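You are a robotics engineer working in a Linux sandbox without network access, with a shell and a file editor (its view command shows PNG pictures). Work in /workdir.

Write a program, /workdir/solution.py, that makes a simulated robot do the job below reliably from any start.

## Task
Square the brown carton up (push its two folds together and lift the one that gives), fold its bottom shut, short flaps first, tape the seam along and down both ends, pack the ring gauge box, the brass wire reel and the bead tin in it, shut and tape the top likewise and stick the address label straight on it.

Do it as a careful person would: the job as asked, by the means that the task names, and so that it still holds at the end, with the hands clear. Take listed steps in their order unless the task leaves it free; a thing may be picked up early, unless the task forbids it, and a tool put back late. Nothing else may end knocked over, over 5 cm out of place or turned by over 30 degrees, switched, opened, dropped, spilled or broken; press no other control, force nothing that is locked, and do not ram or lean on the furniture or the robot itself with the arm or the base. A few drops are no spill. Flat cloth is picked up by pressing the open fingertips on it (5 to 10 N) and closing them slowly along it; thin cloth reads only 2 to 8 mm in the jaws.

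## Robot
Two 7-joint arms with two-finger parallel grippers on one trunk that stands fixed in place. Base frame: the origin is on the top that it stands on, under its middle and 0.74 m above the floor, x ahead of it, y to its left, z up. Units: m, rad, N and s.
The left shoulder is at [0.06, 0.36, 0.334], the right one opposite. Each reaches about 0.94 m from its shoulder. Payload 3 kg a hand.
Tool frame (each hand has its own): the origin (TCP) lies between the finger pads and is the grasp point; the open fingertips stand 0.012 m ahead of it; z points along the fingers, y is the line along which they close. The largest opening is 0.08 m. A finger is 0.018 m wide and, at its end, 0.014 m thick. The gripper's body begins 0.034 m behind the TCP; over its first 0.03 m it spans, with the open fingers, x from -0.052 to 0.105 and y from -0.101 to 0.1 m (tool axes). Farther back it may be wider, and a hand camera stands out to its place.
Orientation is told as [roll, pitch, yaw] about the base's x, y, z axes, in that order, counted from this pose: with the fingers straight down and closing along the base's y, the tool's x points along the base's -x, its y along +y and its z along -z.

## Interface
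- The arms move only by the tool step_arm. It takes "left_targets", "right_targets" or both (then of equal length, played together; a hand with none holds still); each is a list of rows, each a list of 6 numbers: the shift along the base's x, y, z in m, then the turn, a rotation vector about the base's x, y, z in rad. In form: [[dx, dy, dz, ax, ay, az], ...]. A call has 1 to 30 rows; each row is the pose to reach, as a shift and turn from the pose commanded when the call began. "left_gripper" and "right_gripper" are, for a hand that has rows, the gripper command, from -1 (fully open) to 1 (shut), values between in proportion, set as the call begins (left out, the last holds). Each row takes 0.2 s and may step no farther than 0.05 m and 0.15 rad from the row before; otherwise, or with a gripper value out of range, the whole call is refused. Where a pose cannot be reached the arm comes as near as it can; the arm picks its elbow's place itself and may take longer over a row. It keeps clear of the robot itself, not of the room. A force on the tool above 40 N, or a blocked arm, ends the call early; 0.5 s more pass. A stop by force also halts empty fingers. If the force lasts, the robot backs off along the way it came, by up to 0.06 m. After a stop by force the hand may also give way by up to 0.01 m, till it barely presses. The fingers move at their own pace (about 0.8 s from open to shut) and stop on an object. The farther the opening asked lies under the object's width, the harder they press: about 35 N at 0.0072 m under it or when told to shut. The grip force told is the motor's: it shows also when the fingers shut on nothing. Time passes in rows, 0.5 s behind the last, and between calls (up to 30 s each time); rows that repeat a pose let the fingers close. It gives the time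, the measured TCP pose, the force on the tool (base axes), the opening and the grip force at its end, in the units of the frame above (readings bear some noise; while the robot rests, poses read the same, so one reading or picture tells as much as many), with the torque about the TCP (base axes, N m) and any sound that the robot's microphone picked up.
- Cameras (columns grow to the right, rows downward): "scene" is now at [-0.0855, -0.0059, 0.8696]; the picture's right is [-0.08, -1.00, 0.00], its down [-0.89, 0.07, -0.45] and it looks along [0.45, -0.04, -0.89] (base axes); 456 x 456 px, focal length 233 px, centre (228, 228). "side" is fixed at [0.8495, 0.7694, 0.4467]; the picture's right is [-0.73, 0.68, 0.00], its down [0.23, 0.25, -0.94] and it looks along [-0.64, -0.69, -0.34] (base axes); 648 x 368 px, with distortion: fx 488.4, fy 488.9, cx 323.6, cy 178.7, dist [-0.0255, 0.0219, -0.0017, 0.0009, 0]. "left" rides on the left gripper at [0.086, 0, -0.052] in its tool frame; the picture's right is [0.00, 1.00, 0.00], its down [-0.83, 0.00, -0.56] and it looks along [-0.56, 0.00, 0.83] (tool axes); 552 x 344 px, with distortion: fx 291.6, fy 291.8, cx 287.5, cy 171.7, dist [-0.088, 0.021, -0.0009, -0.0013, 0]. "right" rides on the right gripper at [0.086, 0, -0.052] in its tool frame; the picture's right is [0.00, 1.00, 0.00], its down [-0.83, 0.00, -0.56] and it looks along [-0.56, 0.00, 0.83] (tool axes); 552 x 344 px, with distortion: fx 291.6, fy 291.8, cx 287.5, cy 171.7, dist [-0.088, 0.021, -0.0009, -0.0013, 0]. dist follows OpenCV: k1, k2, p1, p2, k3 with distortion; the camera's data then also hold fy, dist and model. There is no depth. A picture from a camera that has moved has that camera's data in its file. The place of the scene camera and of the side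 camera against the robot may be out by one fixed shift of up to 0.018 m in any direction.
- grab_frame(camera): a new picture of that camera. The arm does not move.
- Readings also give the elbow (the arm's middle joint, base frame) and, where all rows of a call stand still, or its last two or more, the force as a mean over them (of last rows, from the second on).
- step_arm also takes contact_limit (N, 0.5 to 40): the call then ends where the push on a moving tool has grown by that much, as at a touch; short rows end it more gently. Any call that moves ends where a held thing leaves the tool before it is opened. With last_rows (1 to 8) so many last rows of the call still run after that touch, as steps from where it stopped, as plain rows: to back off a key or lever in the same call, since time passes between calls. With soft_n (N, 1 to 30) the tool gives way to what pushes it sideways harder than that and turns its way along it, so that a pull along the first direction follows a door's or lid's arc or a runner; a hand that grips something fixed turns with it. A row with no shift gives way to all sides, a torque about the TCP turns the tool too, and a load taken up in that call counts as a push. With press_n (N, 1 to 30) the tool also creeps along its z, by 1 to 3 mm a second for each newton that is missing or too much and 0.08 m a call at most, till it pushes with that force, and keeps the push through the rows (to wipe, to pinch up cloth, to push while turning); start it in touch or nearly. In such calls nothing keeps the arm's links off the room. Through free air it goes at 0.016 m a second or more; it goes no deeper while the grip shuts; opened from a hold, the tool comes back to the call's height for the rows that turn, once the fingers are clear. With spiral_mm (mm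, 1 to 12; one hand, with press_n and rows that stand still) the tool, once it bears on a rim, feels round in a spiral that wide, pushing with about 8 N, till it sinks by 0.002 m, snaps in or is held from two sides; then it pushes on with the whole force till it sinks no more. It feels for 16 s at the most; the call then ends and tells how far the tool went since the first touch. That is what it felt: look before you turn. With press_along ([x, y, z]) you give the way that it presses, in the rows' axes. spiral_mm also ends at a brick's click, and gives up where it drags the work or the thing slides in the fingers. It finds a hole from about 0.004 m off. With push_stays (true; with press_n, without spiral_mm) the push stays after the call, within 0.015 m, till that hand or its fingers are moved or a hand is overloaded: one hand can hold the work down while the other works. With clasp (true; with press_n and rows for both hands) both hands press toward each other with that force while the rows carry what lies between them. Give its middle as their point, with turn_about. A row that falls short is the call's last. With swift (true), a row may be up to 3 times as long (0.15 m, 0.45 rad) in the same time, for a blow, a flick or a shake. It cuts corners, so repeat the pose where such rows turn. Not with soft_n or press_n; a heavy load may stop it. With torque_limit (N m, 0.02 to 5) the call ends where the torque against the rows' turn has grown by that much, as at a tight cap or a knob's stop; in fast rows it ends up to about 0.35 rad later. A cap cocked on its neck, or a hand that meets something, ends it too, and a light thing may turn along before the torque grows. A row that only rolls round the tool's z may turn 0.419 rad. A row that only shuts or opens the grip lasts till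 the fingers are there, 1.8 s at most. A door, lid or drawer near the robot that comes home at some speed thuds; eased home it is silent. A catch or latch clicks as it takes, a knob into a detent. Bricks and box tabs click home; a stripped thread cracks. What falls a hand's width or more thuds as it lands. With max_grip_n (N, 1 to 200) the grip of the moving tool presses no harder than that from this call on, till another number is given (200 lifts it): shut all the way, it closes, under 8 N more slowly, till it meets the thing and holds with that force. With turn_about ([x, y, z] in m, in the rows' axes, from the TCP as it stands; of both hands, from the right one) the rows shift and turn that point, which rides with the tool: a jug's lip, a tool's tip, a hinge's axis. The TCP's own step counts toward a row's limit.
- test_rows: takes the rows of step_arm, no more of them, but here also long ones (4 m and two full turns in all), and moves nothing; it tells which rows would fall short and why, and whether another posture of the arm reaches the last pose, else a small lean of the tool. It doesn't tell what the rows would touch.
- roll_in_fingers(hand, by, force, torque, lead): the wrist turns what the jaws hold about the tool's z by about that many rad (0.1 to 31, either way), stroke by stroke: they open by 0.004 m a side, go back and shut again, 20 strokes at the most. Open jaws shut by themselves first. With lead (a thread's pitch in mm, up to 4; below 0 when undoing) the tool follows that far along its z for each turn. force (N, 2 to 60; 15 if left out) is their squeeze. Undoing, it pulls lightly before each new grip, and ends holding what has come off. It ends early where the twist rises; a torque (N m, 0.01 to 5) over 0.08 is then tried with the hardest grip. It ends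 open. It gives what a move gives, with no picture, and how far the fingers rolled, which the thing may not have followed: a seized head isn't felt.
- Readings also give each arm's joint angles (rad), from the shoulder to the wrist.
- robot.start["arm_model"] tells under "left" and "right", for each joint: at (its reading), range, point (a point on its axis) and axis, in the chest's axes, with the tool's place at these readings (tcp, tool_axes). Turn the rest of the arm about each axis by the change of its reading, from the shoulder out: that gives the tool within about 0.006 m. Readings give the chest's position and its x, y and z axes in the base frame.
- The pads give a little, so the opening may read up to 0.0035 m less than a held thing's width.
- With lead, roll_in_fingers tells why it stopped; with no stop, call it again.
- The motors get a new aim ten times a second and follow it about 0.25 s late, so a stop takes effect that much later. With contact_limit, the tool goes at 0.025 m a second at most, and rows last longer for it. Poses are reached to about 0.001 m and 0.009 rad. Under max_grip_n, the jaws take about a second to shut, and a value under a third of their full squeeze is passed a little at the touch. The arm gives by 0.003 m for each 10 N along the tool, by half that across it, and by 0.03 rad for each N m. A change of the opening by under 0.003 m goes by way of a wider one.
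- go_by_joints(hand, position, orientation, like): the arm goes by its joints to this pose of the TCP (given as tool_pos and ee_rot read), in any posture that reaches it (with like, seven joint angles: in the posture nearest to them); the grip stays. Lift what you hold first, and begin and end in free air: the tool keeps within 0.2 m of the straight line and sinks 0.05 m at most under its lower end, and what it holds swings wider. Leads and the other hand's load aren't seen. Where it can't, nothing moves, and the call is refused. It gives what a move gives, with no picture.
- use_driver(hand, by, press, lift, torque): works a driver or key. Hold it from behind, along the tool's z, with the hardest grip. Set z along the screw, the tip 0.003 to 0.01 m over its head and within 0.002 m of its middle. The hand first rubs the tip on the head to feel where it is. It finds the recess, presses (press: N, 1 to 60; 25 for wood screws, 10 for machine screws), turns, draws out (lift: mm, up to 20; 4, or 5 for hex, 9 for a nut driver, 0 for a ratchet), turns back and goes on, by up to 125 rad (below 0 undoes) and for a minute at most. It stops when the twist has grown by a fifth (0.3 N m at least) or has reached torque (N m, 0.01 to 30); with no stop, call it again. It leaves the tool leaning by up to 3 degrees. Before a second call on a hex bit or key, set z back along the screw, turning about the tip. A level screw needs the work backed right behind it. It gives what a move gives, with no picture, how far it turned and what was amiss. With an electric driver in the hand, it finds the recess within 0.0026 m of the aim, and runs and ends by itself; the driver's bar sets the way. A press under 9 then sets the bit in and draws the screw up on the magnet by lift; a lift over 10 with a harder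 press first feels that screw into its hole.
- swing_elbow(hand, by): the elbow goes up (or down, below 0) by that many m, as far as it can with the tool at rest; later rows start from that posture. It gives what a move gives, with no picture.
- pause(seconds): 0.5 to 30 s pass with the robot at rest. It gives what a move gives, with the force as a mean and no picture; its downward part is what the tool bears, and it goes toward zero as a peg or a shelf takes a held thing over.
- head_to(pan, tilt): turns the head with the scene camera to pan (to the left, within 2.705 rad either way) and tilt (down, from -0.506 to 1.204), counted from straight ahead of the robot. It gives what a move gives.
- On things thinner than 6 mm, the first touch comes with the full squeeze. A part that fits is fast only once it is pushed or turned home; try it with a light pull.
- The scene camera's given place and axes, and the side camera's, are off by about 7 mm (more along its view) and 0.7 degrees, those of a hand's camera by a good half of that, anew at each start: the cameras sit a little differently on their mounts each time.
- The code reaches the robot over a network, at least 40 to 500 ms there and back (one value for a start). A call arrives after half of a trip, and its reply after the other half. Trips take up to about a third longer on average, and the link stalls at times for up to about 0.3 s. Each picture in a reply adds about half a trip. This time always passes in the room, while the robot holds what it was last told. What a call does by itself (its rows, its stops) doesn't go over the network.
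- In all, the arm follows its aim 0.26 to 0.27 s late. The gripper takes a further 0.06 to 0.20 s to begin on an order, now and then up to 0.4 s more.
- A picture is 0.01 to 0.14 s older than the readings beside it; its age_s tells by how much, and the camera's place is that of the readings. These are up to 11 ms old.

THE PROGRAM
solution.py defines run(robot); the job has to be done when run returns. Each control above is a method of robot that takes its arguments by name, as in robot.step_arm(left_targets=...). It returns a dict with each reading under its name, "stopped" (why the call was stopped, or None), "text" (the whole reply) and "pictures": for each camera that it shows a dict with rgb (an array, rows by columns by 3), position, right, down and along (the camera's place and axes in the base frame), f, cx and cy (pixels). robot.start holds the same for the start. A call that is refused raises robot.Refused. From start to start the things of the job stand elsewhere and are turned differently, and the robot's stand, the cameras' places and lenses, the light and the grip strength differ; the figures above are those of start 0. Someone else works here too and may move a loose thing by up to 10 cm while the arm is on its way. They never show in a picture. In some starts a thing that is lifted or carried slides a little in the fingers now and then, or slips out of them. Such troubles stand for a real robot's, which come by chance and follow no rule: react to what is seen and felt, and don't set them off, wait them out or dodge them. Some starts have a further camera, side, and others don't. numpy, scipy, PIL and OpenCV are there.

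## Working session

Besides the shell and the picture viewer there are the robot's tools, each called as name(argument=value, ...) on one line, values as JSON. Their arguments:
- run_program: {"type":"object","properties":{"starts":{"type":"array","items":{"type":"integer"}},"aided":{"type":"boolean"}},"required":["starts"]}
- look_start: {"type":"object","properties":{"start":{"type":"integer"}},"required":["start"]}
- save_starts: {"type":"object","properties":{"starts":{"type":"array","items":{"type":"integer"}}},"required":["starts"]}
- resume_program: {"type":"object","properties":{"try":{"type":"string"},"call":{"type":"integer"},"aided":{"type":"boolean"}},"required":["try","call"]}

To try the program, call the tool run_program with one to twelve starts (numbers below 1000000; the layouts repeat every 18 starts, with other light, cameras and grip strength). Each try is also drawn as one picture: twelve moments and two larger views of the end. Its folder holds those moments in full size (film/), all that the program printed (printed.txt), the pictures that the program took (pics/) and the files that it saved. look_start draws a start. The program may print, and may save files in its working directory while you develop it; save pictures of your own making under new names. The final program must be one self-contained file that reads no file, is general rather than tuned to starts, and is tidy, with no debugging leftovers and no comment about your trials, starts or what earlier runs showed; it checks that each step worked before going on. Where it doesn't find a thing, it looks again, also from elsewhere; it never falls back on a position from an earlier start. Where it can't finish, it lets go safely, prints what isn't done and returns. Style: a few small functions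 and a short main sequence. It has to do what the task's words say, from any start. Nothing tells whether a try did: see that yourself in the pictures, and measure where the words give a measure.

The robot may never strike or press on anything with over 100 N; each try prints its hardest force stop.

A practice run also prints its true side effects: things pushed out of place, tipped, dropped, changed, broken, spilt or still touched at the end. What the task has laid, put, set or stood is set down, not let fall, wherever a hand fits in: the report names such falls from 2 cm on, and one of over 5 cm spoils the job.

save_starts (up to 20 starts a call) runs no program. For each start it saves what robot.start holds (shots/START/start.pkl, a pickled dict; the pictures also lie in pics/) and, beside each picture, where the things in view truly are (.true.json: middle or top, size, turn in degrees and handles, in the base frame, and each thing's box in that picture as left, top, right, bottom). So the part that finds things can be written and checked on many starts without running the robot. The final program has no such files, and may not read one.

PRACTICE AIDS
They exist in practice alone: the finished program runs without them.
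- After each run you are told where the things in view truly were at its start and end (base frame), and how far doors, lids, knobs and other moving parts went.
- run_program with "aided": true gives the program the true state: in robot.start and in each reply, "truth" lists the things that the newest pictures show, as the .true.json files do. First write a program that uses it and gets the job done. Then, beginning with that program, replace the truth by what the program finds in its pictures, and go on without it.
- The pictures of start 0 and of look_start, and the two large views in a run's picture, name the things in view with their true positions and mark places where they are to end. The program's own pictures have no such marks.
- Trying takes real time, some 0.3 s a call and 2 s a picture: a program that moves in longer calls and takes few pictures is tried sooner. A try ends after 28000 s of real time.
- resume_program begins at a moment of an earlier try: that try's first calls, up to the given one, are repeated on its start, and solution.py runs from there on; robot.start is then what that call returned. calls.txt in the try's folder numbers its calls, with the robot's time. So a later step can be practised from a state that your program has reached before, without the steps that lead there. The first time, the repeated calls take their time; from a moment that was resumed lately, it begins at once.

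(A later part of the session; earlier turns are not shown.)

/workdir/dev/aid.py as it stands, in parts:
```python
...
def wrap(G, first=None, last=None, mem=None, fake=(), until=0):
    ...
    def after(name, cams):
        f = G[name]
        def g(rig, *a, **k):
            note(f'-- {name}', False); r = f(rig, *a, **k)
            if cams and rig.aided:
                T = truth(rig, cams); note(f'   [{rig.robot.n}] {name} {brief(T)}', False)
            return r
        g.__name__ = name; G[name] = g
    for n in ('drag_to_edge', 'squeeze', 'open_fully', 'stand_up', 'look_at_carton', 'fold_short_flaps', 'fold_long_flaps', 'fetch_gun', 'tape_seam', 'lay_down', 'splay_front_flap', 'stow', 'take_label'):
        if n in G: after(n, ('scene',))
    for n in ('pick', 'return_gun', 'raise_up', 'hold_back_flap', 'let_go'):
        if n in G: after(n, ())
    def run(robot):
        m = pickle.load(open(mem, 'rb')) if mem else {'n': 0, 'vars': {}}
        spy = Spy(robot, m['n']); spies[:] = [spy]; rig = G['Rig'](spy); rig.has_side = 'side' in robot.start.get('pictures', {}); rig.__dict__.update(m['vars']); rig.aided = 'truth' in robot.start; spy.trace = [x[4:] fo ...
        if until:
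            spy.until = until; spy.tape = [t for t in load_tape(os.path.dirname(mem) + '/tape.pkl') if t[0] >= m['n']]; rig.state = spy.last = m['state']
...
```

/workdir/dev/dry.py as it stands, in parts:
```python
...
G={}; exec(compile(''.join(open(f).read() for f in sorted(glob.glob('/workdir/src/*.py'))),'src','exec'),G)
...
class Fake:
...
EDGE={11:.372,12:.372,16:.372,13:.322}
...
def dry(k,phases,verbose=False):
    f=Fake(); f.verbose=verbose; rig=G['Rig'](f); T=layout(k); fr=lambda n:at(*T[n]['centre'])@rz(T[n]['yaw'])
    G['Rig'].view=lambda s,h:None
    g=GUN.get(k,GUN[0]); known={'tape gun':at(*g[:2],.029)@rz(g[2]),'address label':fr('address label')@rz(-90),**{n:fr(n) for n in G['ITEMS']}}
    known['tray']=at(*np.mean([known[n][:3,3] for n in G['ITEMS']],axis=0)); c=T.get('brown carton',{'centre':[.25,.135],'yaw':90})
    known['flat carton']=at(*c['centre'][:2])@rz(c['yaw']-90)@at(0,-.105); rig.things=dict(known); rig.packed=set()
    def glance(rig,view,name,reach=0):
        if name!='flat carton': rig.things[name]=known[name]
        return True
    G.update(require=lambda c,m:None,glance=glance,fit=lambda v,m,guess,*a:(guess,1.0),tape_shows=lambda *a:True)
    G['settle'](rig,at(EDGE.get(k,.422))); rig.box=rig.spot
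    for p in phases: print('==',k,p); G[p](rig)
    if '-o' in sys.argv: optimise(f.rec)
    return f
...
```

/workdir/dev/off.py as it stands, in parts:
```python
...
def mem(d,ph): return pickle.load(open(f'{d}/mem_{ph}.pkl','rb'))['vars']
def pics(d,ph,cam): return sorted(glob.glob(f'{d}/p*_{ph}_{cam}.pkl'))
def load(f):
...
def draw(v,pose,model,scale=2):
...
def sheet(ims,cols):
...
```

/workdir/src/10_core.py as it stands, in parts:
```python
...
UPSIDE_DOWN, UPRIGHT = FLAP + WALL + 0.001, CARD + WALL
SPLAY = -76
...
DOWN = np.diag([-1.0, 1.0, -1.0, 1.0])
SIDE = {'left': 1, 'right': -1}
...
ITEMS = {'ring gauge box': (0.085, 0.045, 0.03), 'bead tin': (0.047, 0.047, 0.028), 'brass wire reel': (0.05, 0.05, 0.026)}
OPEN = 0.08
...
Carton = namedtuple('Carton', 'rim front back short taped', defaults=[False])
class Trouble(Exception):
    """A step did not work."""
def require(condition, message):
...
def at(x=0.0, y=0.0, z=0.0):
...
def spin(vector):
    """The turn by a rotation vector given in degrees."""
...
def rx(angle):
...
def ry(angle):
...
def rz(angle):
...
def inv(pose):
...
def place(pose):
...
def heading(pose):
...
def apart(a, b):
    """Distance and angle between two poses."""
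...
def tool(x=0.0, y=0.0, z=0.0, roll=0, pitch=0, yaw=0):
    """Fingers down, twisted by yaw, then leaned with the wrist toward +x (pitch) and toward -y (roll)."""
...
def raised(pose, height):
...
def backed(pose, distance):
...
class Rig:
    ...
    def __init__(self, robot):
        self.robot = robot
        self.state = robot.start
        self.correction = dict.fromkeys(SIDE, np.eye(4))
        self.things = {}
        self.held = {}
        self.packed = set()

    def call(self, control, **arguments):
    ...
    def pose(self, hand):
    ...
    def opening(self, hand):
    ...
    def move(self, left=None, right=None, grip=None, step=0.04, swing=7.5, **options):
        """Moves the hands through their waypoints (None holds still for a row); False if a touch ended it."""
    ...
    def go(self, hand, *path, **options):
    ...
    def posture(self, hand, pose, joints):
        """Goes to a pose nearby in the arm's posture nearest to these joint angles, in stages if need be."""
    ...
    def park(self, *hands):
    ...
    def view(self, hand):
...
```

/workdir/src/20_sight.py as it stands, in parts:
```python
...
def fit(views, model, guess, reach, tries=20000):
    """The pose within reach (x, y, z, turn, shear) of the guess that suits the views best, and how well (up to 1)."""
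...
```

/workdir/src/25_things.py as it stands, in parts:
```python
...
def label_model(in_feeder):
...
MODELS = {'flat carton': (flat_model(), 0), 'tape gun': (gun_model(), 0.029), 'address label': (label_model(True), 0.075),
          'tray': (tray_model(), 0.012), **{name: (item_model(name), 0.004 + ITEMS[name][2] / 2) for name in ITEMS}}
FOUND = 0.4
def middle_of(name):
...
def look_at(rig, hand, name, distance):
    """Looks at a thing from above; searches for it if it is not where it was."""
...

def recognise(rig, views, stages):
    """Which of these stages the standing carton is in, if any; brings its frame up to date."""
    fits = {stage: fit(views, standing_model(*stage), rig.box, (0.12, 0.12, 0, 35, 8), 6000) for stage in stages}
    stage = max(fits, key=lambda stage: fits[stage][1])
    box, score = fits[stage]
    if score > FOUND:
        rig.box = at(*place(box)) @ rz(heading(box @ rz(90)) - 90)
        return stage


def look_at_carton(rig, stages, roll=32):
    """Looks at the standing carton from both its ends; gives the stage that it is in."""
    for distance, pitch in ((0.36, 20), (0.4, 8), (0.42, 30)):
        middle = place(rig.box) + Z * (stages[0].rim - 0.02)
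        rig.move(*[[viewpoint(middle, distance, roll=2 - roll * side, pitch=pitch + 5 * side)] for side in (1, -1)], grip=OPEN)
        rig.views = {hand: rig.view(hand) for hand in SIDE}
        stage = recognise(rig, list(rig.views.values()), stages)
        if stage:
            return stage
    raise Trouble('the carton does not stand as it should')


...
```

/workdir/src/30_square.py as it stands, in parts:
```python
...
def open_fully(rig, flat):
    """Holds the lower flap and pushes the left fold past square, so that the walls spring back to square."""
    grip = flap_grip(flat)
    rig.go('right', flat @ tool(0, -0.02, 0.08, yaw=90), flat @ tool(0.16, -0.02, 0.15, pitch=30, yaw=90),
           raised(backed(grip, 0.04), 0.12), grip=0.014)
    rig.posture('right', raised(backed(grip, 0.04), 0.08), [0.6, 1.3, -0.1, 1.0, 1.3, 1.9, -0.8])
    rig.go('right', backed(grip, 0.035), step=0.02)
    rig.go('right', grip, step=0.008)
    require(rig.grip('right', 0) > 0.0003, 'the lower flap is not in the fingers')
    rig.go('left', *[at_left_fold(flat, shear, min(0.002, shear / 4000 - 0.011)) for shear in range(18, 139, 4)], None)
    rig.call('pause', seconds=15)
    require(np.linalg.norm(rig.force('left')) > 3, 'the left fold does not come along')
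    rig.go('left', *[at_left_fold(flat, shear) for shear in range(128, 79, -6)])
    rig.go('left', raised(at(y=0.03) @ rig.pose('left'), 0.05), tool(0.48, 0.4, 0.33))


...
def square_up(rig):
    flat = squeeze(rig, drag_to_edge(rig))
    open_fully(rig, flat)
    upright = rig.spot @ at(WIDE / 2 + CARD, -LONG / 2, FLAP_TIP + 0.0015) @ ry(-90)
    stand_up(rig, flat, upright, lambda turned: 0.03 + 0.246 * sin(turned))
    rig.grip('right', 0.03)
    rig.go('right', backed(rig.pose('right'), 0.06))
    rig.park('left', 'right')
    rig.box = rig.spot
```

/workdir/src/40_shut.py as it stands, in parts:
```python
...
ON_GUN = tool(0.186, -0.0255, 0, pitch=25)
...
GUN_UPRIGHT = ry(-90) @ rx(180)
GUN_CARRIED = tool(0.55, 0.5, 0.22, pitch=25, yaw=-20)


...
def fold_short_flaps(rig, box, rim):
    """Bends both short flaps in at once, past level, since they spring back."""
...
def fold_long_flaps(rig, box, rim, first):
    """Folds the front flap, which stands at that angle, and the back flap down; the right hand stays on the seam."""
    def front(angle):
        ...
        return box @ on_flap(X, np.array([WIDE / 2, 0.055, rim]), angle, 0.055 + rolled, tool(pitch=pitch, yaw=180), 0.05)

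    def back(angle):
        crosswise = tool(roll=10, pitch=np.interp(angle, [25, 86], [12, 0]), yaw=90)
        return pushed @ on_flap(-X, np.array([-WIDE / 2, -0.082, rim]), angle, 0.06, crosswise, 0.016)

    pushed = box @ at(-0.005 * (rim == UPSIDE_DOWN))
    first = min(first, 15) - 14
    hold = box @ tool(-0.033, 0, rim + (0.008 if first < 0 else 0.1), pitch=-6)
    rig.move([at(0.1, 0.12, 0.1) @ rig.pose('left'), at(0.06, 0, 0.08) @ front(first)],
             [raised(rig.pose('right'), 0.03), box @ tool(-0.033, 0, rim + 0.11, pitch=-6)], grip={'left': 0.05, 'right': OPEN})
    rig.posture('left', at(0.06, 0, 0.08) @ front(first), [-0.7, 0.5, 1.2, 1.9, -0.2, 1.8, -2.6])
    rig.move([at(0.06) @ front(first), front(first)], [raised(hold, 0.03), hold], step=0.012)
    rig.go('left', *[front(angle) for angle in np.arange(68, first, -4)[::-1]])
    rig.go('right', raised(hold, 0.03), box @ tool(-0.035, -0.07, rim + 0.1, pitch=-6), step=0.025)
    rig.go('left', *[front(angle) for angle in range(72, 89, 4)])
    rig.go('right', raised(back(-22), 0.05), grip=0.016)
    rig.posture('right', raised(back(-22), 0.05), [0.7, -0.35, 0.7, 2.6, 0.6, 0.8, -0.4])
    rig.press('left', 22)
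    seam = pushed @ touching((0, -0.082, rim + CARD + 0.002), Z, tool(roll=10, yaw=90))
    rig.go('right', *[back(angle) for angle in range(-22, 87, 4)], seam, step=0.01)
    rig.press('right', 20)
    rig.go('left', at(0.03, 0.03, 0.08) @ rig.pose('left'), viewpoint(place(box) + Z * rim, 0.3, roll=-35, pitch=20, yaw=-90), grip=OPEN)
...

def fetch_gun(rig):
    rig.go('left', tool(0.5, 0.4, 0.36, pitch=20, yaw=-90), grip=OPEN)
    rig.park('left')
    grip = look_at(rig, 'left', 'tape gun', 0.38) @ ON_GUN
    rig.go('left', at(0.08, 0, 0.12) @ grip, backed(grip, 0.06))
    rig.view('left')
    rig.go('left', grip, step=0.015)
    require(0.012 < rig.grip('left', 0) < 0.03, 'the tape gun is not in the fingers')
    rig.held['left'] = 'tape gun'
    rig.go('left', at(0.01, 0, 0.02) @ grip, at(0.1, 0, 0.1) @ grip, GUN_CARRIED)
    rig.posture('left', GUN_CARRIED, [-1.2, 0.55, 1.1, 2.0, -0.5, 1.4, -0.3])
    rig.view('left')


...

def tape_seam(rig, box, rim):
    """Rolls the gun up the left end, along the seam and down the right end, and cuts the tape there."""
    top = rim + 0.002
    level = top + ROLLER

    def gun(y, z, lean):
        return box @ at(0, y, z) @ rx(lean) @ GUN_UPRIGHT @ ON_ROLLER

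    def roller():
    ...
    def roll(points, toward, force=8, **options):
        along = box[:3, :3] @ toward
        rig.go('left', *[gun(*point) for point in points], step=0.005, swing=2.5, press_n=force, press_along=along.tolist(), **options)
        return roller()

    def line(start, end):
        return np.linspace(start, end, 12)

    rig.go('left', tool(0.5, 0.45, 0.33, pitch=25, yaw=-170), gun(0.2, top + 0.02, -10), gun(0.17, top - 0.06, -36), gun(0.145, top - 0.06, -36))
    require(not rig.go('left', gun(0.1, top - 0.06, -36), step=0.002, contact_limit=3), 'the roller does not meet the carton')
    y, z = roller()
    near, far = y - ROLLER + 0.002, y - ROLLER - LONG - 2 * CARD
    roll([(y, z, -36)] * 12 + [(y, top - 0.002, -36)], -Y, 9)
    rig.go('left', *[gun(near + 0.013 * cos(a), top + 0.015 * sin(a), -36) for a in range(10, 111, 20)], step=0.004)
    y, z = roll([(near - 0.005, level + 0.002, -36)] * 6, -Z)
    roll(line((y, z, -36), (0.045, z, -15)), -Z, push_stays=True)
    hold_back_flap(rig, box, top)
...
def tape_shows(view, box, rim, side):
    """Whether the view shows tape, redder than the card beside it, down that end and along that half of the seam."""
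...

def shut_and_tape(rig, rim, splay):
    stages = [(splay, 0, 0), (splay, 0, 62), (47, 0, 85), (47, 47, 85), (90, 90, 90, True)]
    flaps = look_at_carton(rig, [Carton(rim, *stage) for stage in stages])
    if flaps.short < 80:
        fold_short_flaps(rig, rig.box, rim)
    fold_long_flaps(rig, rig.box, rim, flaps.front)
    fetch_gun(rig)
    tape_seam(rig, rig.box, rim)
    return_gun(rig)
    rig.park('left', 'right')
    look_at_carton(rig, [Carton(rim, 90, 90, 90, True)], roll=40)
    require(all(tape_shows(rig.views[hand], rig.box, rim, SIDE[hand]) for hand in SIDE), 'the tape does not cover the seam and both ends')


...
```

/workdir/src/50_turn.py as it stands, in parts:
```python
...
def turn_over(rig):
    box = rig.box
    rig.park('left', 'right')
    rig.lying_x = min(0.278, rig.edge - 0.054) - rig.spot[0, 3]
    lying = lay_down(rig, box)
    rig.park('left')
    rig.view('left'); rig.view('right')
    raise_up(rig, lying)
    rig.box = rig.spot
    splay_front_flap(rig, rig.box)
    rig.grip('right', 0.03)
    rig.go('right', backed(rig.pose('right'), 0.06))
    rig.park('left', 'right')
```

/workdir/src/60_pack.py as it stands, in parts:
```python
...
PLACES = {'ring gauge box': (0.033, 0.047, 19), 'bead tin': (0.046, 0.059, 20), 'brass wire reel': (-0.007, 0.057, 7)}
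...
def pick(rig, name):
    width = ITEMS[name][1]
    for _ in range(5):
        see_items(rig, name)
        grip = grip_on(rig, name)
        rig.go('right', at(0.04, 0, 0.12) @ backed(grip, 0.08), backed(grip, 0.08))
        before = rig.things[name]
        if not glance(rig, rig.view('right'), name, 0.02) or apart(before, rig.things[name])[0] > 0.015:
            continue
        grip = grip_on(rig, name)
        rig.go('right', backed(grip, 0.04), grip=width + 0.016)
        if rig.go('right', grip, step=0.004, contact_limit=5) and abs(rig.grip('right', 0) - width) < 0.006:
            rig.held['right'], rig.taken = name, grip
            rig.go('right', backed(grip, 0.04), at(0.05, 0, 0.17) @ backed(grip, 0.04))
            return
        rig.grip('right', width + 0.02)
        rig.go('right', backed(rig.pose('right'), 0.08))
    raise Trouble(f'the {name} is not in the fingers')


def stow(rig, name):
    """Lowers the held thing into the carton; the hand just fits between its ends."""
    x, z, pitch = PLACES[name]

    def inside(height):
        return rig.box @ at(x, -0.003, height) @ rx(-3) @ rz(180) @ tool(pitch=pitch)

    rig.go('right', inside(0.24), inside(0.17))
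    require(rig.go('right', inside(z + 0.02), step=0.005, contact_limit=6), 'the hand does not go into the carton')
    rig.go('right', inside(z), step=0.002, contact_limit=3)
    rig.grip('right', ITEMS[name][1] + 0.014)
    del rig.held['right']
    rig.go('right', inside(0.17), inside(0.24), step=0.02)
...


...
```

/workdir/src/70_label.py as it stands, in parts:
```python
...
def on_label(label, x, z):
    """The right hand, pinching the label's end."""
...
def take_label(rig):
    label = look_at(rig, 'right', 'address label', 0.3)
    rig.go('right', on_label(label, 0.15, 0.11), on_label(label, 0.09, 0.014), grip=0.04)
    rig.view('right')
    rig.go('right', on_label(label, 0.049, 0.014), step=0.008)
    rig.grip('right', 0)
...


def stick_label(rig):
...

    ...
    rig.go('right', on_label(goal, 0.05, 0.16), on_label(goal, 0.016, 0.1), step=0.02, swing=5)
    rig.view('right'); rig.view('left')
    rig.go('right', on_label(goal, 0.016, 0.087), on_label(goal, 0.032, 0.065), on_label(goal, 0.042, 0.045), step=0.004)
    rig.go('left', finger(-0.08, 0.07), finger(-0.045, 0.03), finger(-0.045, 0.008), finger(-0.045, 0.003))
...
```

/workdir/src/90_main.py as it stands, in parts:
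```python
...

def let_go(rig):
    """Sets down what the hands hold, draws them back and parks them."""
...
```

```bash
cd /workdir; cp -r src /tmp/src_044; python - <<'E'
import re
def sub(f,a,b,n=1):
    s=open(f).read(); assert s.count(a)>=1,(f,a); open(f,'w').write(s.replace(a,b) if n==0 else s.replace(a,b,n))
c='src/10_core.py'
sub(c,"        self.held = {}\n","        self.held = {}\n        self.taken = {}\n")
t='src/25_things.py'
sub(t,'''def recognise(rig, views, stages):
    """Which of these stages the standing carton is in, if any; brings its frame up to date."""
''','''def stays(rig, hand, name):
    """Whether a thing is still where it was seen, now that the hand is near; brings its place up to date."""
    before = rig.things[name]
    after, score = fit([rig.view(hand)], MODELS[name][0], before, (0.05, 0.05, 0, 25, 0), 6000)
    if score > 0.2 and np.linalg.norm(place((after - before) @ middle_of(name))) < 0.012:
        rig.things[name] = after
    return rig.things[name] is after


def close_in(rig, hand, name, distance, way, opening):
    """Looks at a thing and goes the way toward it, again if it has been moved meanwhile; gives its place."""
    for _ in range(4):
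        path = way(look_at(rig, hand, name, distance))
        rig.go(hand, *path, grip=opening)
        if stays(rig, hand, name):
            return rig.things[name]
        rig.go(hand, path[0])
    raise Trouble(f'the {name} is not where it seemed to be')


def recognise(rig, views, stages):
    """Which of these stages the standing carton is in, if any; brings its frame up to date."""
''')
sub(t,'''def look_at_carton(rig, stages, roll=32):
    """Looks at the standing carton from both its ends; gives the stage that it is in."""
    for distance, pitch in ((0.36, 20), (0.4, 8), (0.42, 30)):
        middle = place(rig.box) + Z * (stages[0].rim - 0.02)''','''def look_at_carton(rig, roll=32):
    """Looks at the standing carton from both its ends; gives which of the stages that it may have reached it is in."""
    for distance, pitch in ((0.36, 20), (0.4, 8), (0.42, 30)):
        middle = place(rig.box) + Z * (rig.stages[-1].rim - 0.02)''')
sub(t,'''list(rig.views.values()), stages)
        if stage:
''','''list(rig.views.values()), rig.stages)
        if stage:
            rig.stages = [stage]
''')
sub('src/30_square.py',"    rig.box = rig.spot\n","    rig.box, rig.stages = rig.spot, [Carton(UPSIDE_DOWN, 0, 0, 0)]\n")
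s='src/40_shut.py'
sub(s,'''    hold = box @ tool(-0.033, 0, rim + (0.008 if first < 0 else 0.1), pitch=-6)
''','''    hold, aside = box @ tool(-0.033, 0, rim + 0.008, pitch=-6), box @ tool(-0.035, -0.07, rim + 0.1, pitch=-6)
    down, up = ([raised(hold, 0.03), hold], [raised(hold, 0.03), aside]) if first < 0 else ([aside], [aside])
''')
sub(s,'''    rig.move([at(0.1, 0.12, 0.1) @ rig.pose('left'), at(0.06, 0, 0.08) @ front(first)],
             [raised(rig.pose('right'), 0.03), box @ tool(-0.033, 0, rim + 0.11, pitch=-6)], grip={'left': 0.05, 'right': OPEN})
''','''    rig.move([box @ tool(0.24, 0.25, rim + 0.2, pitch=25), at(0.06, 0, 0.08) @ front(first)],
             [None, raised(hold, 0.1)], grip={'left': 0.05, 'right': OPEN})
''')
sub(s,"front(first)], [raised(hold, 0.03), hold], step=0.012)","front(first)], down, step=0.012)")
sub(s,"    rig.go('right', raised(hold, 0.03), box @ tool(-0.035, -0.07, rim + 0.1, pitch=-6), step=0.025)","    rig.go('right', *up, step=0.025)")
a=open(s).read(); i=a.index('def fetch_gun'); j=a.index('def tape_seam')
a=a[:i]+'''def take_gun(rig):
    rig.park('left')
    grip = close_in(rig, 'left', 'tape gun', 0.38, lambda gun: [at(0.08, 0, 0.12) @ gun @ ON_GUN, backed(gun @ ON_GUN, 0.06)], OPEN) @ ON_GUN
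    rig.go('left', grip, step=0.015)
    require(0.012 < rig.grip('left', 0) < 0.03, 'the tape gun is not in the fingers')
    rig.held['left'] = 'tape gun'
    rig.taken.setdefault('left', grip)
    rig.go('left', at(0.01, 0, 0.02) @ grip, at(0.05, 0, 0.1) @ grip, GUN_CARRIED)


def fetch_gun(rig):
    take_gun(rig)
    rig.posture('left', GUN_CARRIED, [-1.2, 0.55, 1.1, 2.0, -0.5, 1.4, -0.3])
    rig.go('left', GUN_TURNED)


def put_down(rig, hand):
    """Sets the held thing down where the hand took it."""
    grip = rig.taken[hand]
    rig.go(hand, at(0.05, 0, 0.1) @ grip, at(0.01, 0, 0.03) @ grip, raised(grip, 0.015))
    rig.go(hand, raised(grip, -0.008), step=0.002, contact_limit=4)
    rig.grip(hand, min(rig.opening(hand) + 0.025, OPEN))
    del rig.held[hand]
    rig.go(hand, backed(grip, 0.05), at(0.08, 0, 0.16) @ grip)


def return_gun(rig):
    if 'left' not in rig.held:
        take_gun(rig)
    elif rig.pose('left')[2, 3] > 0.25:
        rig.go('left', GUN_TURNED, GUN_CARRIED)
        rig.posture('left', GUN_CARRIED, [0, 0.3, -0.3, 1.9, 0, 1.4, -0.8])
    put_down(rig, 'left')
    rig.things['tape gun'] = rig.taken['left'] @ inv(ON_GUN)


'''+a[j:]
a=a.replace("GUN_CARRIED = tool(0.55, 0.5, 0.22, pitch=25, yaw=-20)\n","GUN_CARRIED = tool(0.42, 0.6, 0.2, pitch=25, yaw=-20)\nGUN_TURNED = tool(0.38, 0.55, 0.33, pitch=25, yaw=-170)\n")
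a=a.replace("rig.go('left', tool(0.5, 0.45, 0.33, pitch=25, yaw=-170), gun(0.2","rig.go('left', gun(0.2")
a=a[:a.index('def shut_and_tape')]+'''def shut_and_tape(rig):
    flaps = look_at_carton(rig)
    rim = flaps.rim
    if flaps.short == 0:
        rig.stages.append(flaps._replace(short=62))
        fold_short_flaps(rig, rig.box, rim)
        flaps = look_at_carton(rig)
        require(flaps.short > 0, 'the short flaps are not folded in')
    rig.stages += [Carton(rim, 47, 0, 85), Carton(rim, 47, 47, 85)]
    fold_long_flaps(rig, rig.box, rim, flaps.front)
    rig.go('left', tool(0.5, 0.4, 0.36, pitch=20, yaw=-90), grip=OPEN)
    require(attempt(rig, fetch_gun, ['left']), 'the tape gun is not in the hand')
    rig.stages = [Carton(rim, 47, 47, 85), Carton(rim, 90, 90, 90, True)]
    tape_seam(rig, rig.box, rim)
    require(attempt(rig, return_gun, ['left']), 'the tape gun is not back in its place')
    rig.park('left', 'right')
    require(look_at_carton(rig, roll=40).taped and all(tape_shows(rig.views[hand], rig.box, rim, SIDE[hand]) for hand in SIDE),
            'the tape does not cover the seam and both ends')


def shut_bottom(rig):
    shut_and_tape(rig)


def shut_top(rig):
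    shut_and_tape(rig)


'''
open(s,'w').write(a)
u='src/50_turn.py'
sub(u,"    rig.view('left'); rig.view('right')\n","")
sub(u,"    rig.box = rig.spot\n","    rig.box, rig.stages = rig.spot, [Carton(UPRIGHT, SPLAY, 0, 0)]\n")
p='src/60_pack.py'
sub(p,'''        before = rig.things[name]
        if not glance(rig, rig.view('right'), name, 0.02) or apart(before, rig.things[name])[0] > 0.015:
''','''        if not stays(rig, 'right', name):
''')
sub(p,"rig.held['right'], rig.taken = name, grip","rig.held['right'], rig.taken['right'] = name, grip")
a=open(p).read(); a=a[:a.index('def stow')]+'''def in_carton(rig, name, height):
    """The right hand at that height over a thing's place in the carton; it just fits between the carton's ends."""
    x, _, pitch = PLACES[name]
    return rig.box @ at(x, -0.003, height) @ rx(-3) @ rz(180) @ tool(pitch=pitch)


def stow(rig, name):
    height = PLACES[name][1]
    rig.go('right', in_carton(rig, name, 0.24), in_carton(rig, name, 0.17))
    require(rig.go('right', in_carton(rig, name, height + 0.02), step=0.005, contact_limit=6), 'the hand does not go into the carton')
    rig.go('right', in_carton(rig, name, height), step=0.002, contact_limit=3)
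    rig.grip('right', ITEMS[name][1] + 0.014)
    del rig.held['right']
    rig.go('right', in_carton(rig, name, 0.17), step=0.02)


def is_packed(rig, name):
    rig.go('right', in_carton(rig, name, 0.24))
    return fit([rig.view('right')], MODELS[name][0], rig.box @ at(z=0.035), (0.06, 0.09, 0.016, 180, 0), 8000)[1] > FOUND


def pack(rig):
    look_at_carton(rig)
    rig.park('left')
    for name in ITEMS:
        if name not in rig.packed and not ('right' in rig.taken and is_packed(rig, name)):
            pick(rig, name)
            stow(rig, name)
            require(is_packed(rig, name), f'the {name} is not in the carton')
        rig.things.pop(name, None)
        rig.packed.add(name)
    rig.park('left', 'right')


'''
open(p,'w').write(a)
l='src/70_label.py'
sub(l,'''    label = look_at(rig, 'right', 'address label', 0.3)
    rig.go('right', on_label(label, 0.15, 0.11), on_label(label, 0.09, 0.014), grip=0.04)
    rig.view('right')
''','''    label = close_in(rig, 'right', 'address label', 0.3, lambda seen: [on_label(seen, 0.15, 0.11), on_label(seen, 0.09, 0.014)], 0.04)
''')
sub(l,"step=0.02)\n    rig.view('right')\n","step=0.02)\n")
sub(l,"    rig.view('right'); rig.view('left')\n","""    hanging = goal @ at(0.016, 0, 0.1) @ ry(-51) @ at(-0.055)
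    require(fit([rig.view('left')], label_model(False), hanging, (0.02, 0.02, 0.02, 15, 0), 4000)[1] > 0.25, 'the label is not in the fingers')
""")
sub(l,"""    rig.view('right')
    rig.park('left', 'right')
""","""    label, score = fit([rig.view('right')], label_model(False), goal, (0.04, 0.04, 0, 25, 0), 4000)
    rig.park('left', 'right')
    if score < FOUND or apart(label, goal)[1] > 6:
        print('the label does not lie straight on the carton')
""")
m='src/90_main.py'
a=open(m).read(); a=a[:a.index('def let_go')]+'''def let_go(rig, hands):
    """Sets down what the hands hold, draws them back and parks them."""
    for hand in hands:
        if hand not in rig.held:
            rig.grip(hand, min(rig.opening(hand) + 0.016, OPEN))
        clear = backed(rig.pose(hand), 0.05)
        rig.go(hand, clear, raised(clear, max(0.3 - clear[2, 3], 0.03)), step=0.015)
    for hand in hands:
        if rig.held.get(hand) == 'tape gun':
            return_gun(rig)
        elif hand in rig.held:
            put_down(rig, hand)
        rig.park(hand)


def attempt(rig, step, hands=('right', 'left')):
    """Does a step; after a trouble the hands let go and the step starts again with a new look."""
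    for _ in range(4):
        try:
            step(rig)
            return True
        except (Trouble, rig.robot.Refused) as trouble:
            print(f'{step.__name__}: {trouble}')
        for _ in range(3):
            try:
                let_go(rig, hands)
                break
            except (Trouble, rig.robot.Refused) as trouble:
                print(f'letting go: {trouble}')
    return False


'''+a[a.index('STEPS = '):]
open(m,'w').write(a)
E
cat > /tmp/e3.py <<'E'
import sys; sys.path.insert(0,'/workdir/dev')
from off import *
def P(st,h): return at(*st[h+'_tool_pos'])@spin(np.degrees(Rotation.from_euler('xyz',st[h+'_ee_rot']).as_rotvec()))@DOWN
ims=[]
for d in sorted(glob.glob('/workdir/runs/044_*')):
  fs=pics(d,'stick_label','right'); 
  if fs:
    box=mem(d,'stick_label')['box']; goal=box@at(-0.033,-0.02,UPRIGHT)@rz(-90)
    v=load(pics(d,'stick_label','left')[0]); hanging = goal @ at(0.016, 0, 0.1) @ ry(-51) @ at(-0.055)
    q,s=fit([v], label_model(False), hanging, (0.02, 0.02, 0.02, 15, 0), 4000); e=inv(hanging)@q;  print(d[-7:],'hang',place(e),round(heading(e),1),round(s,2), round(fit([v], label_model(False), hanging@at(0,-.12), (0.02, 0.02, 0.02, 15, 0), 4000)[1],2))
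    v=load(fs[1]); lab=P(v.state,'right')@inv(on_label(at(),0.09,0.014)); q,s=fit([v],MODELS['address label'][0],lab,(0.05,0.05,0,25,0),6000); e=inv(lab)@q; print('   hover',place(e),round(heading(e),1),round(s,2)); ims.append(draw(v,q,MODELS['address label'][0],.7))
sheet(ims,3)
E
python /tmp/e3.py
cd dev; python - <<'E'
s=open('dry.py').read()
s=s.replace("G['settle'](rig,at(EDGE.get(k,.422))); rig.box=rig.spot","G['recognise']=lambda rig,v,st:st[0] if st[0].front==90==st[0].back else st[-1]; G['attempt']=lambda rig,f,*a:f(rig) or True; G['settle'](rig,at(EDGE.get(k,.422))); rig.box=rig.spot")
s=s.replace("for p in phases: print('==',k,p); G[p](rig)","for p in phases:\n        print('==',k,p); rig.stages=[G['Carton'](*((G['UPSIDE_DOWN'],0) if p=='shut_bottom' else (G['UPRIGHT'],G['SPLAY'])),0,0)]; G[p](rig)")
open('dry.py','w').write(s)
E
python dry.py 0,2,13 shut_bottom,shut_top -o 2>&1 | cut -c1-220
```

```text
start56 hang [-0.0051  0.0011  0.0027] -0.9 0.85 0.18
   hover [0.0046 0.0023 0.    ] -0.2 0.76
start60 hang [-0.0061  0.0023  0.005 ] -0.4 0.72 0.18
   hover [ 0.0009 -0.0027  0.    ] -0.1 0.77
start63 hang [ 0.0007 -0.0001  0.0023] -1.2 0.83 0.17
   hover [ 0.0023 -0.0001  0.    ] 0.1 0.77
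start65 hang [-0.0008 -0.0023  0.0025] -0.3 0.81 0.16
   hover [0.0001 0.0004 0.    ] -0.0 0.81
start70 hang [0.0019 0.0019 0.0004] 0.6 0.82 0.19
   hover [ 0.0038 -0.0011  0.    ] -0.1 0.81
== 0 shut_bottom
tape_seam:756 L m=-0.00(j7) gap=0.086 box-l5b q=[-1.0 0.4 0.9 2.1 -0.2 2.0 -3.6]
tape_seam:757 L m=0.03(j7) gap=0.088 box-l5b q=[-1.0 0.3 1.0 2.2 -0.1 2.0 -3.6]
tape_seam:760 L m=-0.01(j7) gap=0.087 box-l5b q=[-1.0 0.2 1.0 2.2 -0.0 2.1 -3.7]
tape_seam:761 L m=-0.03(j7) gap=0.086 box-l5b q=[-1.0 0.1 1.1 2.2 0.0 2.1 -3.7]
tape_seam:762 L m=-0.02(j7) gap=0.087 box-l5b q=[-1.0 0.1 1.1 2.2 0.0 2.1 -3.7]
tape_seam:763 L m=-0.02(j7) gap=0.087 box-l5b q=[-1.0 -0.1 1.2 2.1 0.2 2.2 -3.4]
tape_seam:767 LINKS 0.033 l4-l7
tape_seam:768 LINKS 0.021 l4-l7
tape_seam:770 LINKS 0.017 l4-l7
tape_seam:771 LINKS 0.017 l4-l7
== 0 shut_top
fold_long_flaps:683 LINKS 0.024 l4-l7
hold_back_flap:781 right posture [ 0.5  0.   0.6  2.6 -0.   0.6  1.3] -> [-0.5 -0.5  1.6  2.5  0.7  0.7  0.8]
tape_seam:770 LINKS 0.035 l4-l7
tape_seam:771 LINKS 0.035 l4-l7
return_gun:732 left posture [-2.5 -0.2  2.   2.3 -0.1  1.1 -0.8] -> [-0.1  0.1 -0.4  2.3 -0.2  1.2 -0.7]
OPT fold_long_flaps:685 l IN m=0.52 sv=0.132 s=0.077 hand-l5b a=0.036 l6-l7 [0.0 0.2 0.4 1.8 0.1 1.8 -2.9] BEST m=0.40 sv=0.087 s=0.077 hand-l5b a=0.059 l7-box [-0.7 0.6 1.3 1.8 -0.3 1.9 -2.6]
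OPT fold_long_flaps:691 r IN m=0.44 sv=0.088 s=0.078 hand-l5b a=0.043 l7-hand [1.0 -0.3 0.3 2.5 0.5 0.8 -0.4] BEST m=0.44 sv=0.088 s=0.078 hand-l5b a=0.043 l7-hand [1.0 -0.3 0.3 2.5 0.5 0.8 -0.4]
OPT fetch_gun:713 l IN m=-0.28 sv=0.075 s=0.053 hand-l5b a=-0.029 l4-l6 [-0.2 0.1 -0.3 2.3 -0.2 1.2 -0.7] BEST m=0.57 sv=0.070 s=0.053 hand-l5b a=0.020 l4-l7 [-1.9 0.4 1.4 2.3 -0.6 1.3 -0.5]
OPT hold_back_flap:781 r IN m=0.24 sv=0.034 s=0.082 hand-l5b a=-0.032 l6-l4 [0.2 -0.2 0.9 2.5 0.3 0.8 1.1] BEST m=0.56 sv=0.071 s=0.061 l5b-pole a=0.017 l7-l4 [-0.2 -0.4 1.2 2.5 0.5 0.9 0.9]
OPT return_gun:732 l IN m=0.30 sv=0.029 s=0.085 hand-l5b a=0.403 l4-l5 [-1.8 0.2 1.3 2.3 -0.4 1.2 -0.5] BEST m=0.30 sv=0.150 s=0.079 hand-l5b a=0.481 l2-l4 [-1.9 1.4 1.7 2.2 -1.2 2.0 0.0]
OPT fold_long_flaps:685 l IN m=0.49 sv=0.078 s=0.053 l7b-table a=0.031 l4-l7 [0.1 1.0 0.4 1.2 -0.0 2.2 -2.8] BEST m=0.40 sv=0.077 s=0.053 l7b-table a=0.059 l7-box [-0.2 1.2 1.0 1.2 -0.3 2.3 -2.5]
OPT fold_long_flaps:691 r IN m=0.40 sv=0.060 s=0.077 hand-l5b a=0.041 l7-hand [1.0 -0.2 0.3 2.6 0.5 0.6 -0.5] BEST m=0.40 sv=0.060 s=0.077 hand-l5b a=0.041 l7-hand [1.0 -0.2 0.3 2.6 0.5 0.6 -0.5]
OPT fetch_gun:713 l IN m=-0.28 sv=0.069 s=0.065 hand-l5b a=-0.003 l4-l6 [-0.2 0.1 -0.3 2.3 -0.2 1.2 -0.7] BEST m=0.45 sv=0.068 s=0.062 hand-l5b a=0.041 l4-l7 [-1.9 0.4 1.4 2.3 -0.6 1.3 -0.5]
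OPT hold_back_flap:781 r IN m=-0.18 sv=0.109 s=0.077 hand-l5b a=-0.063 l5b-l4 [0.5 0.0 0.6 2.6 -0.0 0.6 1.3] BEST m=0.52 sv=0.080 s=0.037 l5b-pole a=0.035 l7-l4 [-0.5 -0.4 1.6 2.5 0.7 0.7 0.8]
OPT return_gun:732 l IN m=0.01 sv=0.018 s=0.088 l7-table a=0.319 l4-l5 [-2.5 -0.2 2.0 2.3 -0.1 1.1 -0.8] BEST m=0.30 sv=0.150 s=0.079 hand-l5b a=0.456 l2-l4 [-1.9 1.4 1.7 2.2 -1.2 2.0 0.0]
== 2 shut_bottom
tape_seam:756 L m=-0.00(j7) gap=0.086 box-l5b q=[-1.0 0.4 0.9 2.1 -0.2 2.0 -3.6]
tape_seam:757 L m=0.03(j7) gap=0.088 box-l5b q=[-1.0 0.3 1.0 2.2 -0.1 2.0 -3.6]
tape_seam:760 L m=-0.01(j7) gap=0.087 box-l5b q=[-1.0 0.2 1.0 2.2 -0.0 2.1 -3.7]
tape_seam:761 L m=-0.03(j7) gap=0.086 box-l5b q=[-1.0 0.1 1.1 2.2 0.0 2.1 -3.7]
tape_seam:762 L m=-0.02(j7) gap=0.087 box-l5b q=[-1.0 0.1 1.1 2.2 0.0 2.1 -3.7]
tape_seam:763 L m=-0.02(j7) gap=0.087 box-l5b q=[-1.0 -0.1 1.2 2.1 0.2 2.2 -3.4]
tape_seam:767 LINKS 0.033 l4-l7
tape_seam:768 LINKS 0.021 l4-l7
tape_seam:770 LINKS 0.017 l4-l7
tape_seam:771 LINKS 0.017 l4-l7
== 2 shut_top
fold_long_flaps:683 LINKS 0.027 l4-l7
hold_back_flap:781 right posture [ 0.5  0.   0.6  2.6 -0.   0.6  1.3] -> [-0.5 -0.5  1.6  2.5  0.7  0.7  0.8]
tape_seam:770 LINKS 0.035 l4-l7
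tape_seam:771 LINKS 0.035 l4-l7
return_gun:732 left posture [-2.5 -0.2  2.   2.3 -0.1  1.1 -0.8] -> [-0.1  0.1 -0.4  2.3 -0.2  1.2 -0.7]
OPT fold_long_flaps:685 l IN m=0.52 sv=0.132 s=0.077 hand-l5b a=0.036 l6-l7 [0.0 0.2 0.4 1.8 0.1 1.8 -2.9] BEST m=0.40 sv=0.087 s=0.077 hand-l5b a=0.059 l7-box [-0.7 0.6 1.3 1.8 -0.3 1.9 -2.6]
OPT fold_long_flaps:691 r IN m=0.44 sv=0.088 s=0.078 hand-l5b a=0.043 l7-hand [1.0 -0.3 0.3 2.5 0.5 0.8 -0.4] BEST m=0.44 sv=0.088 s=0.078 hand-l5b a=0.043 l7-hand [1.0 -0.3 0.3 2.5 0.5 0.8 -0.4]
OPT fetch_gun:713 l IN m=-0.28 sv=0.075 s=0.053 hand-l5b a=-0.029 l4-l6 [-0.2 0.1 -0.3 2.3 -0.2 1.2 -0.7] BEST m=0.57 sv=0.070 s=0.053 hand-l5b a=0.020 l4-l7 [-1.9 0.4 1.4 2.3 -0.6 1.3 -0.5]
OPT hold_back_flap:781 r IN m=0.24 sv=0.034 s=0.082 hand-l5b a=-0.032 l6-l4 [0.2 -0.2 0.9 2.5 0.3 0.8 1.1] BEST m=0.56 sv=0.071 s=0.061 l5b-pole a=0.017 l7-l4 [-0.2 -0.4 1.2 2.5 0.5 0.9 0.9]
OPT return_gun:732 l IN m=0.25 sv=0.043 s=0.088 l7-table a=0.381 l4-l5 [-1.8 0.2 1.3 2.3 -0.4 1.2 -0.5] BEST m=0.30 sv=0.139 s=0.088 hand-l5b a=0.479 l2-l4 [-1.9 1.4 1.7 2.2 -1.2 2.0 0.0]
OPT fold_long_flaps:685 l IN m=0.49 sv=0.078 s=0.053 l7b-table a=0.033 l4-l7 [0.1 1.0 0.4 1.2 -0.0 2.2 -2.8] BEST m=0.40 sv=0.077 s=0.053 l7b-table a=0.059 l7-box [-0.2 1.2 1.0 1.2 -0.3 2.3 -2.5]
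OPT fold_long_flaps:691 r IN m=0.40 sv=0.060 s=0.077 hand-l5b a=0.041 l7-hand [1.0 -0.2 0.3 2.6 0.5 0.6 -0.5] BEST m=0.40 sv=0.060 s=0.077 hand-l5b a=0.041 l7-hand [1.0 -0.2 0.3 2.6 0.5 0.6 -0.5]
OPT fetch_gun:713 l IN m=-0.28 sv=0.069 s=0.065 hand-l5b a=-0.003 l4-l6 [-0.2 0.1 -0.3 2.3 -0.2 1.2 -0.7] BEST m=0.45 sv=0.068 s=0.062 hand-l5b a=0.041 l4-l7 [-1.9 0.4 1.4 2.3 -0.6 1.3 -0.5]
OPT hold_back_flap:781 r IN m=-0.18 sv=0.109 s=0.077 hand-l5b a=-0.063 l5b-l4 [0.5 0.0 0.6 2.6 -0.0 0.6 1.3] BEST m=0.52 sv=0.080 s=0.037 l5b-pole a=0.035 l7-l4 [-0.5 -0.4 1.6 2.5 0.7 0.7 0.8]
OPT return_gun:732 l IN m=0.05 sv=0.041 s=0.088 l7-table a=0.297 l4-l5 [-2.5 -0.2 2.0 2.3 -0.1 1.1 -0.8] BEST m=0.30 sv=0.139 s=0.088 hand-l5b a=0.455 l2-l4 [-1.9 1.4 1.7 2.2 -1.2 2.0 0.0]
== 13 shut_bottom
fold_short_flaps:665 L m=0.02(j4) gap=0.051 cam-l1 q=[0.2 -0.6 0.1 3.0 0.7 1.3 -0.5]
fold_short_flaps:665 L m=0.01(j4) gap=0.050 l5b-l2 q=[0.1 -0.5 0.0 2.7 0.5 1.5 -0.5]
tape_seam:756 L m=-0.21(j7) gap=0.086 box-l5b q=[-1.0 0.0 0.9 2.4 -0.1 1.9 -3.8]
tape_seam:757 L m=-0.19(j7) gap=0.087 box-l5b q=[-1.0 -0.0 0.9 2.5 0.0 1.9 -3.8]
tape_seam:760 L m=-0.28(j7) gap=0.087 box-l5b q=[-1.0 -0.2 0.9 2.4 0.1 2.1 -3.9]
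tape_seam:761 L m=-0.31(j7) gap=0.087 box-l5b q=[-0.9 -0.2 0.9 2.4 0.1 2.1 -3.9]
tape_seam:762 L m=-0.30(j7) gap=0.087 box-l5b q=[-0.9 -0.2 0.9 2.4 0.1 2.1 -3.9]
tape_seam:763 L m=-0.30(j7) gap=0.084 box-l5b q=[-0.8 -0.5 1.0 2.4 0.3 2.2 -3.6]
tape_seam:766 L m=-0.00(j7) gap=0.082 box-l5b q=[-0.8 -0.7 1.3 2.2 0.5 2.4 -3.2]
tape_seam:766 LINKS 0.027 l4-l7
tape_seam:767 ARMS -0.043 l4-l6 | LINKS -0.043 l4-l6
tape_seam:767 L m=0.20(j6) gap=-0.003 hand-l5b q=[-1.3 -1.3 1.7 1.3 1.3 2.9 -2.0] | ARMS -0.104 l4-l6 | LINKS -0.104 l4-l6
tape_seam:768 L m=0.20(j6) gap=-0.002 hand-l5b q=[-1.3 -1.3 1.7 1.2 1.4 2.9 -1.9] | ARMS -0.111 l4-l6 | LINKS -0.111 l4-l6
tape_seam:770 L m=0.22(j6) gap=0.003 hand-l5 q=[-1.3 -1.4 1.8 1.2 1.4 2.8 -2.0] | ARMS -0.112 l4-l6 | LINKS -0.112 l4-l6
tape_seam:771 ARMS -0.112 l4-l6 | LINKS -0.112 l4-l6
tape_seam:771 ARMS -0.090 l5-l5b | LINKS -0.090 l5-l5b
tape_seam:772 ARMS -0.084 l5-l5b | LINKS -0.084 l5-l5b
tape_seam:773 L m=-0.03(j7) gap=0.032 hand-l5b q=[-1.6 -0.4 1.5 2.0 -0.1 2.2 -3.7] | ARMS -0.061 l5-l5b | LINKS -0.061 l5-l5b
tape_seam:774 LINKS 0.006 l4-l7
return_gun:731 L m=-0.04(j7) gap=0.077 hand-l5b q=[-2.2 -0.9 1.5 2.3 0.6 1.4 -1.7]
return_gun:732 left posture [-2.2 -1.   1.6  2.3  0.7  1.4 -1.5] -> [-0.1  0.1 -0.4  2.3 -0.2  1.2 -0.7]
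put_down:720 L m=0.04(j4) gap=0.053 hand-base q=[-0.5 0.1 -0.6 3.0 -0.9 0.4 -0.2]
== 13 shut_top
fold_short_flaps:665 L m=0.00(j4) gap=0.036 l5b-l2 q=[0.4 -0.3 -0.1 3.0 0.8 1.0 -0.7]
fold_short_flaps:665 L m=0.00(j4) gap=0.036 l5b-l2 q=[0.3 -0.4 -0.2 2.8 0.5 1.3 -0.5]
tape_seam:756 L m=-0.04(j7) gap=0.088 box-l5b q=[-1.0 0.3 0.9 2.4 -0.2 1.8 -3.7]
tape_seam:757 L m=-0.02(j7) gap=0.088 box-l5b q=[-1.0 0.3 0.9 2.5 -0.1 1.7 -3.6]
tape_seam:760 L m=-0.13(j7) gap=0.087 box-l5b q=[-1.0 0.0 1.0 2.5 0.0 1.9 -3.8]
tape_seam:761 L m=-0.17(j7) gap=0.087 box-l5b q=[-1.0 -0.0 1.0 2.5 0.1 1.9 -3.8]
tape_seam:762 L m=-0.16(j7) gap=0.087 box-l5b q=[-1.0 -0.0 1.0 2.5 0.1 1.9 -3.8]
tape_seam:763 L m=-0.16(j7) gap=0.087 box-l5b q=[-0.9 -0.4 1.1 2.5 0.3 2.0 -3.6]
tape_seam:767 LINKS 0.022 l4-l5b
tape_seam:767 ARMS -0.050 l4-l5b | LINKS -0.050 l4-l5b
tape_seam:768 ARMS -0.059 l4-l5b | LINKS -0.059 l4-l5b
tape_seam:770 ARMS -0.085 l4-l6 | LINKS -0.085 l4-l6
tape_seam:771 ARMS -0.085 l4-l6 | LINKS -0.085 l4-l6
tape_seam:771 ARMS -0.002 l5-l5b | LINKS -0.002 l5-l5b
tape_seam:772 LINKS 0.004 l5-l5b
tape_seam:773 LINKS 0.020 l4-l5
return_gun:731 L m=-0.02(j7) gap=0.077 hand-l5b q=[-2.2 -0.9 1.6 2.3 0.6 1.3 -1.6]
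return_gun:732 left posture [-2.2 -0.9  1.6  2.3  0.7  1.3 -1.4] -> [-0.1  0.1 -0.4  2.3 -0.2  1.2 -0.7]
put_down:720 L m=0.04(j4) gap=0.053 hand-base q=[-0.5 0.1 -0.6 3.0 -0.9 0.4 -0.2]
OPT fold_long_flaps:685 l IN m=0.31 sv=0.146 s=0.077 hand-l5b a=0.030 l6-l6 [0.3 0.0 0.2 2.1 0.1 1.7 -2.9] BEST m=0.31 sv=0.120 s=0.077 hand-l5b a=0.050 l6-l6 [1.2 0.0 -0.8 2.1 0.1 1.7 -3.0]
OPT fold_long_flaps:691 r IN m=0.35 sv=0.083 s=0.042 hand-pole a=0.043 l7-hand [1.0 -0.4 0.4 2.6 0.5 0.8 -0.3] BEST m=0.35 sv=0.083 s=0.042 hand-pole a=0.043 l7-hand [1.0 -0.4 0.4 2.6 0.5 0.8 -0.3]
OPT fetch_gun:713 l IN m=-0.27 sv=0.105 s=0.062 hand-l5b a=0.038 l4-l6 [-0.2 0.1 -0.3 2.3 -0.2 1.2 -0.7] BEST m=-0.27 sv=0.105 s=0.062 hand-l5b a=0.038 l4-l6 [-0.2 0.1 -0.3 2.3 -0.2 1.2 -0.7]
OPT hold_back_flap:781 r IN m=0.45 sv=0.088 s=0.022 l6-pole a=-0.106 l6-l4 [0.2 -0.4 1.0 2.6 0.5 0.9 1.1] BEST m=0.45 sv=0.085 s=0.023 l6-pole a=-0.105 l6-l4 [0.3 -0.4 1.0 2.6 0.5 0.9 1.1]
OPT return_gun:732 l IN m=0.09 sv=0.094 s=-0.006 l5b-l2 a=0.148 l4-hand [-2.2 -1.0 1.6 2.3 0.7 1.4 -1.5] BEST m=0.12 sv=0.101 s=0.053 hand-base a=0.425 l2-cam [1.2 -0.9 -1.6 2.2 -0.9 1.6 -0.2]
OPT fold_long_flaps:685 l IN m=0.28 sv=0.120 s=0.053 l7b-table a=0.018 l6-l6 [0.1 0.7 0.3 1.6 0.1 2.0 -2.9] BEST m=0.31 sv=0.096 s=0.053 l7b-table a=0.046 l7-l6 [-0.5 1.2 1.1 1.6 -0.3 2.1 -2.4]
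OPT fold_long_flaps:691 r IN m=0.31 sv=0.049 s=0.040 hand-pole a=0.041 l7-hand [1.1 -0.2 0.4 2.7 0.5 0.6 -0.3] BEST m=0.31 sv=0.049 s=0.040 hand-pole a=0.041 l7-hand [1.2 -0.2 0.3 2.7 0.5 0.5 -0.3]
OPT fetch_gun:713 l IN m=-0.28 sv=0.100 s=0.071 hand-l5b a=0.051 l2-l7 [-0.2 0.1 -0.3 2.3 -0.2 1.2 -0.7] BEST m=0.54 sv=0.064 s=0.070 hand-l5b a=0.051 l2-l7 [-1.9 0.4 1.4 2.3 -0.6 1.3 -0.5]
OPT hold_back_flap:781 r IN m=-0.38 sv=0.069 s=0.060 hand-plate a=-0.110 l5-l5 [0.3 -0.1 1.0 2.6 0.2 0.6 1.3] BEST m=0.34 sv=0.073 s=0.020 l6-pole a=-0.087 l5b-l5 [0.0 -0.2 1.3 2.6 0.4 0.6 1.2]
OPT return_gun:732 l IN m=0.08 sv=0.088 s=-0.007 l5b-l2 a=0.155 l4-l6 [-2.2 -0.9 1.6 2.3 0.7 1.3 -1.4] BEST m=0.12 sv=0.101 s=0.053 hand-base a=0.423 l2-l6 [1.2 -0.9 -1.6 2.2 -0.9 1.6 -0.2]
```

```bash
cd /workdir; python - <<'E'
def sub(f,a,b,n=1):
    s=open(f).read(); assert s.count(a)>=1,(f,a); open(f,'w').write(s.replace(a,b) if n==0 else s.replace(a,b,n))
s='src/40_shut.py'
sub(s,"tool(0.42, 0.6, 0.2, pitch=25, yaw=-20)","tool(0.55, 0.5, 0.22, pitch=25, yaw=-20)")
sub(s,"tool(0.38, 0.55, 0.33, pitch=25, yaw=-170)","tool(0.5, 0.45, 0.33, pitch=25, yaw=-170)")
sub(s,"    elif rig.pose('left')[2, 3] > 0.25:\n","    else:\n")
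sub('src/70_label.py',"[1] > 0.25,","[1] > FOUND,")
E
cd dev; python dry.py 0,13 shut_bottom,shut_top 2>&1 | cut -c1-120 | head -30; cd ..; sed -i "s/'fetch_gun', 'tape_seam'/'take_gun', 'tape_seam'/" dev/aid.py; python dev/mk.py
```

```text
== 0 shut_bottom
tape_seam:768 LINKS 0.027 l4-l7
tape_seam:770 LINKS 0.023 l4-l7
tape_seam:771 LINKS 0.023 l4-l7
== 0 shut_top
hold_back_flap:781 right posture [ 0.5  0.   0.6  2.6 -0.   0.6  1.3] -> [-0.5 -0.5  1.6  2.5  0.7  0.7  0.8]
== 13 shut_bottom
fold_short_flaps:665 L m=0.02(j4) gap=0.051 cam-l1 q=[0.2 -0.6 0.1 3.0 0.7 1.3 -0.5]
fold_short_flaps:665 L m=0.01(j4) gap=0.050 l5b-l2 q=[0.1 -0.5 0.0 2.7 0.5 1.5 -0.5]
put_down:720 L m=0.04(j4) gap=0.053 hand-base q=[-0.4 0.1 -0.7 3.0 -0.9 0.4 -0.2]
== 13 shut_top
fold_short_flaps:665 L m=-0.00(j4) gap=0.033 l5b-l2 q=[0.4 -0.3 -0.1 3.0 0.8 1.0 -0.7]
fold_short_flaps:665 L m=-0.00(j4) gap=0.033 l5b-l2 q=[0.3 -0.4 -0.2 2.8 0.5 1.3 -0.5]
put_down:720 L m=0.04(j4) gap=0.053 hand-base q=[-0.4 0.1 -0.7 3.0 -0.9 0.4 -0.2]
```

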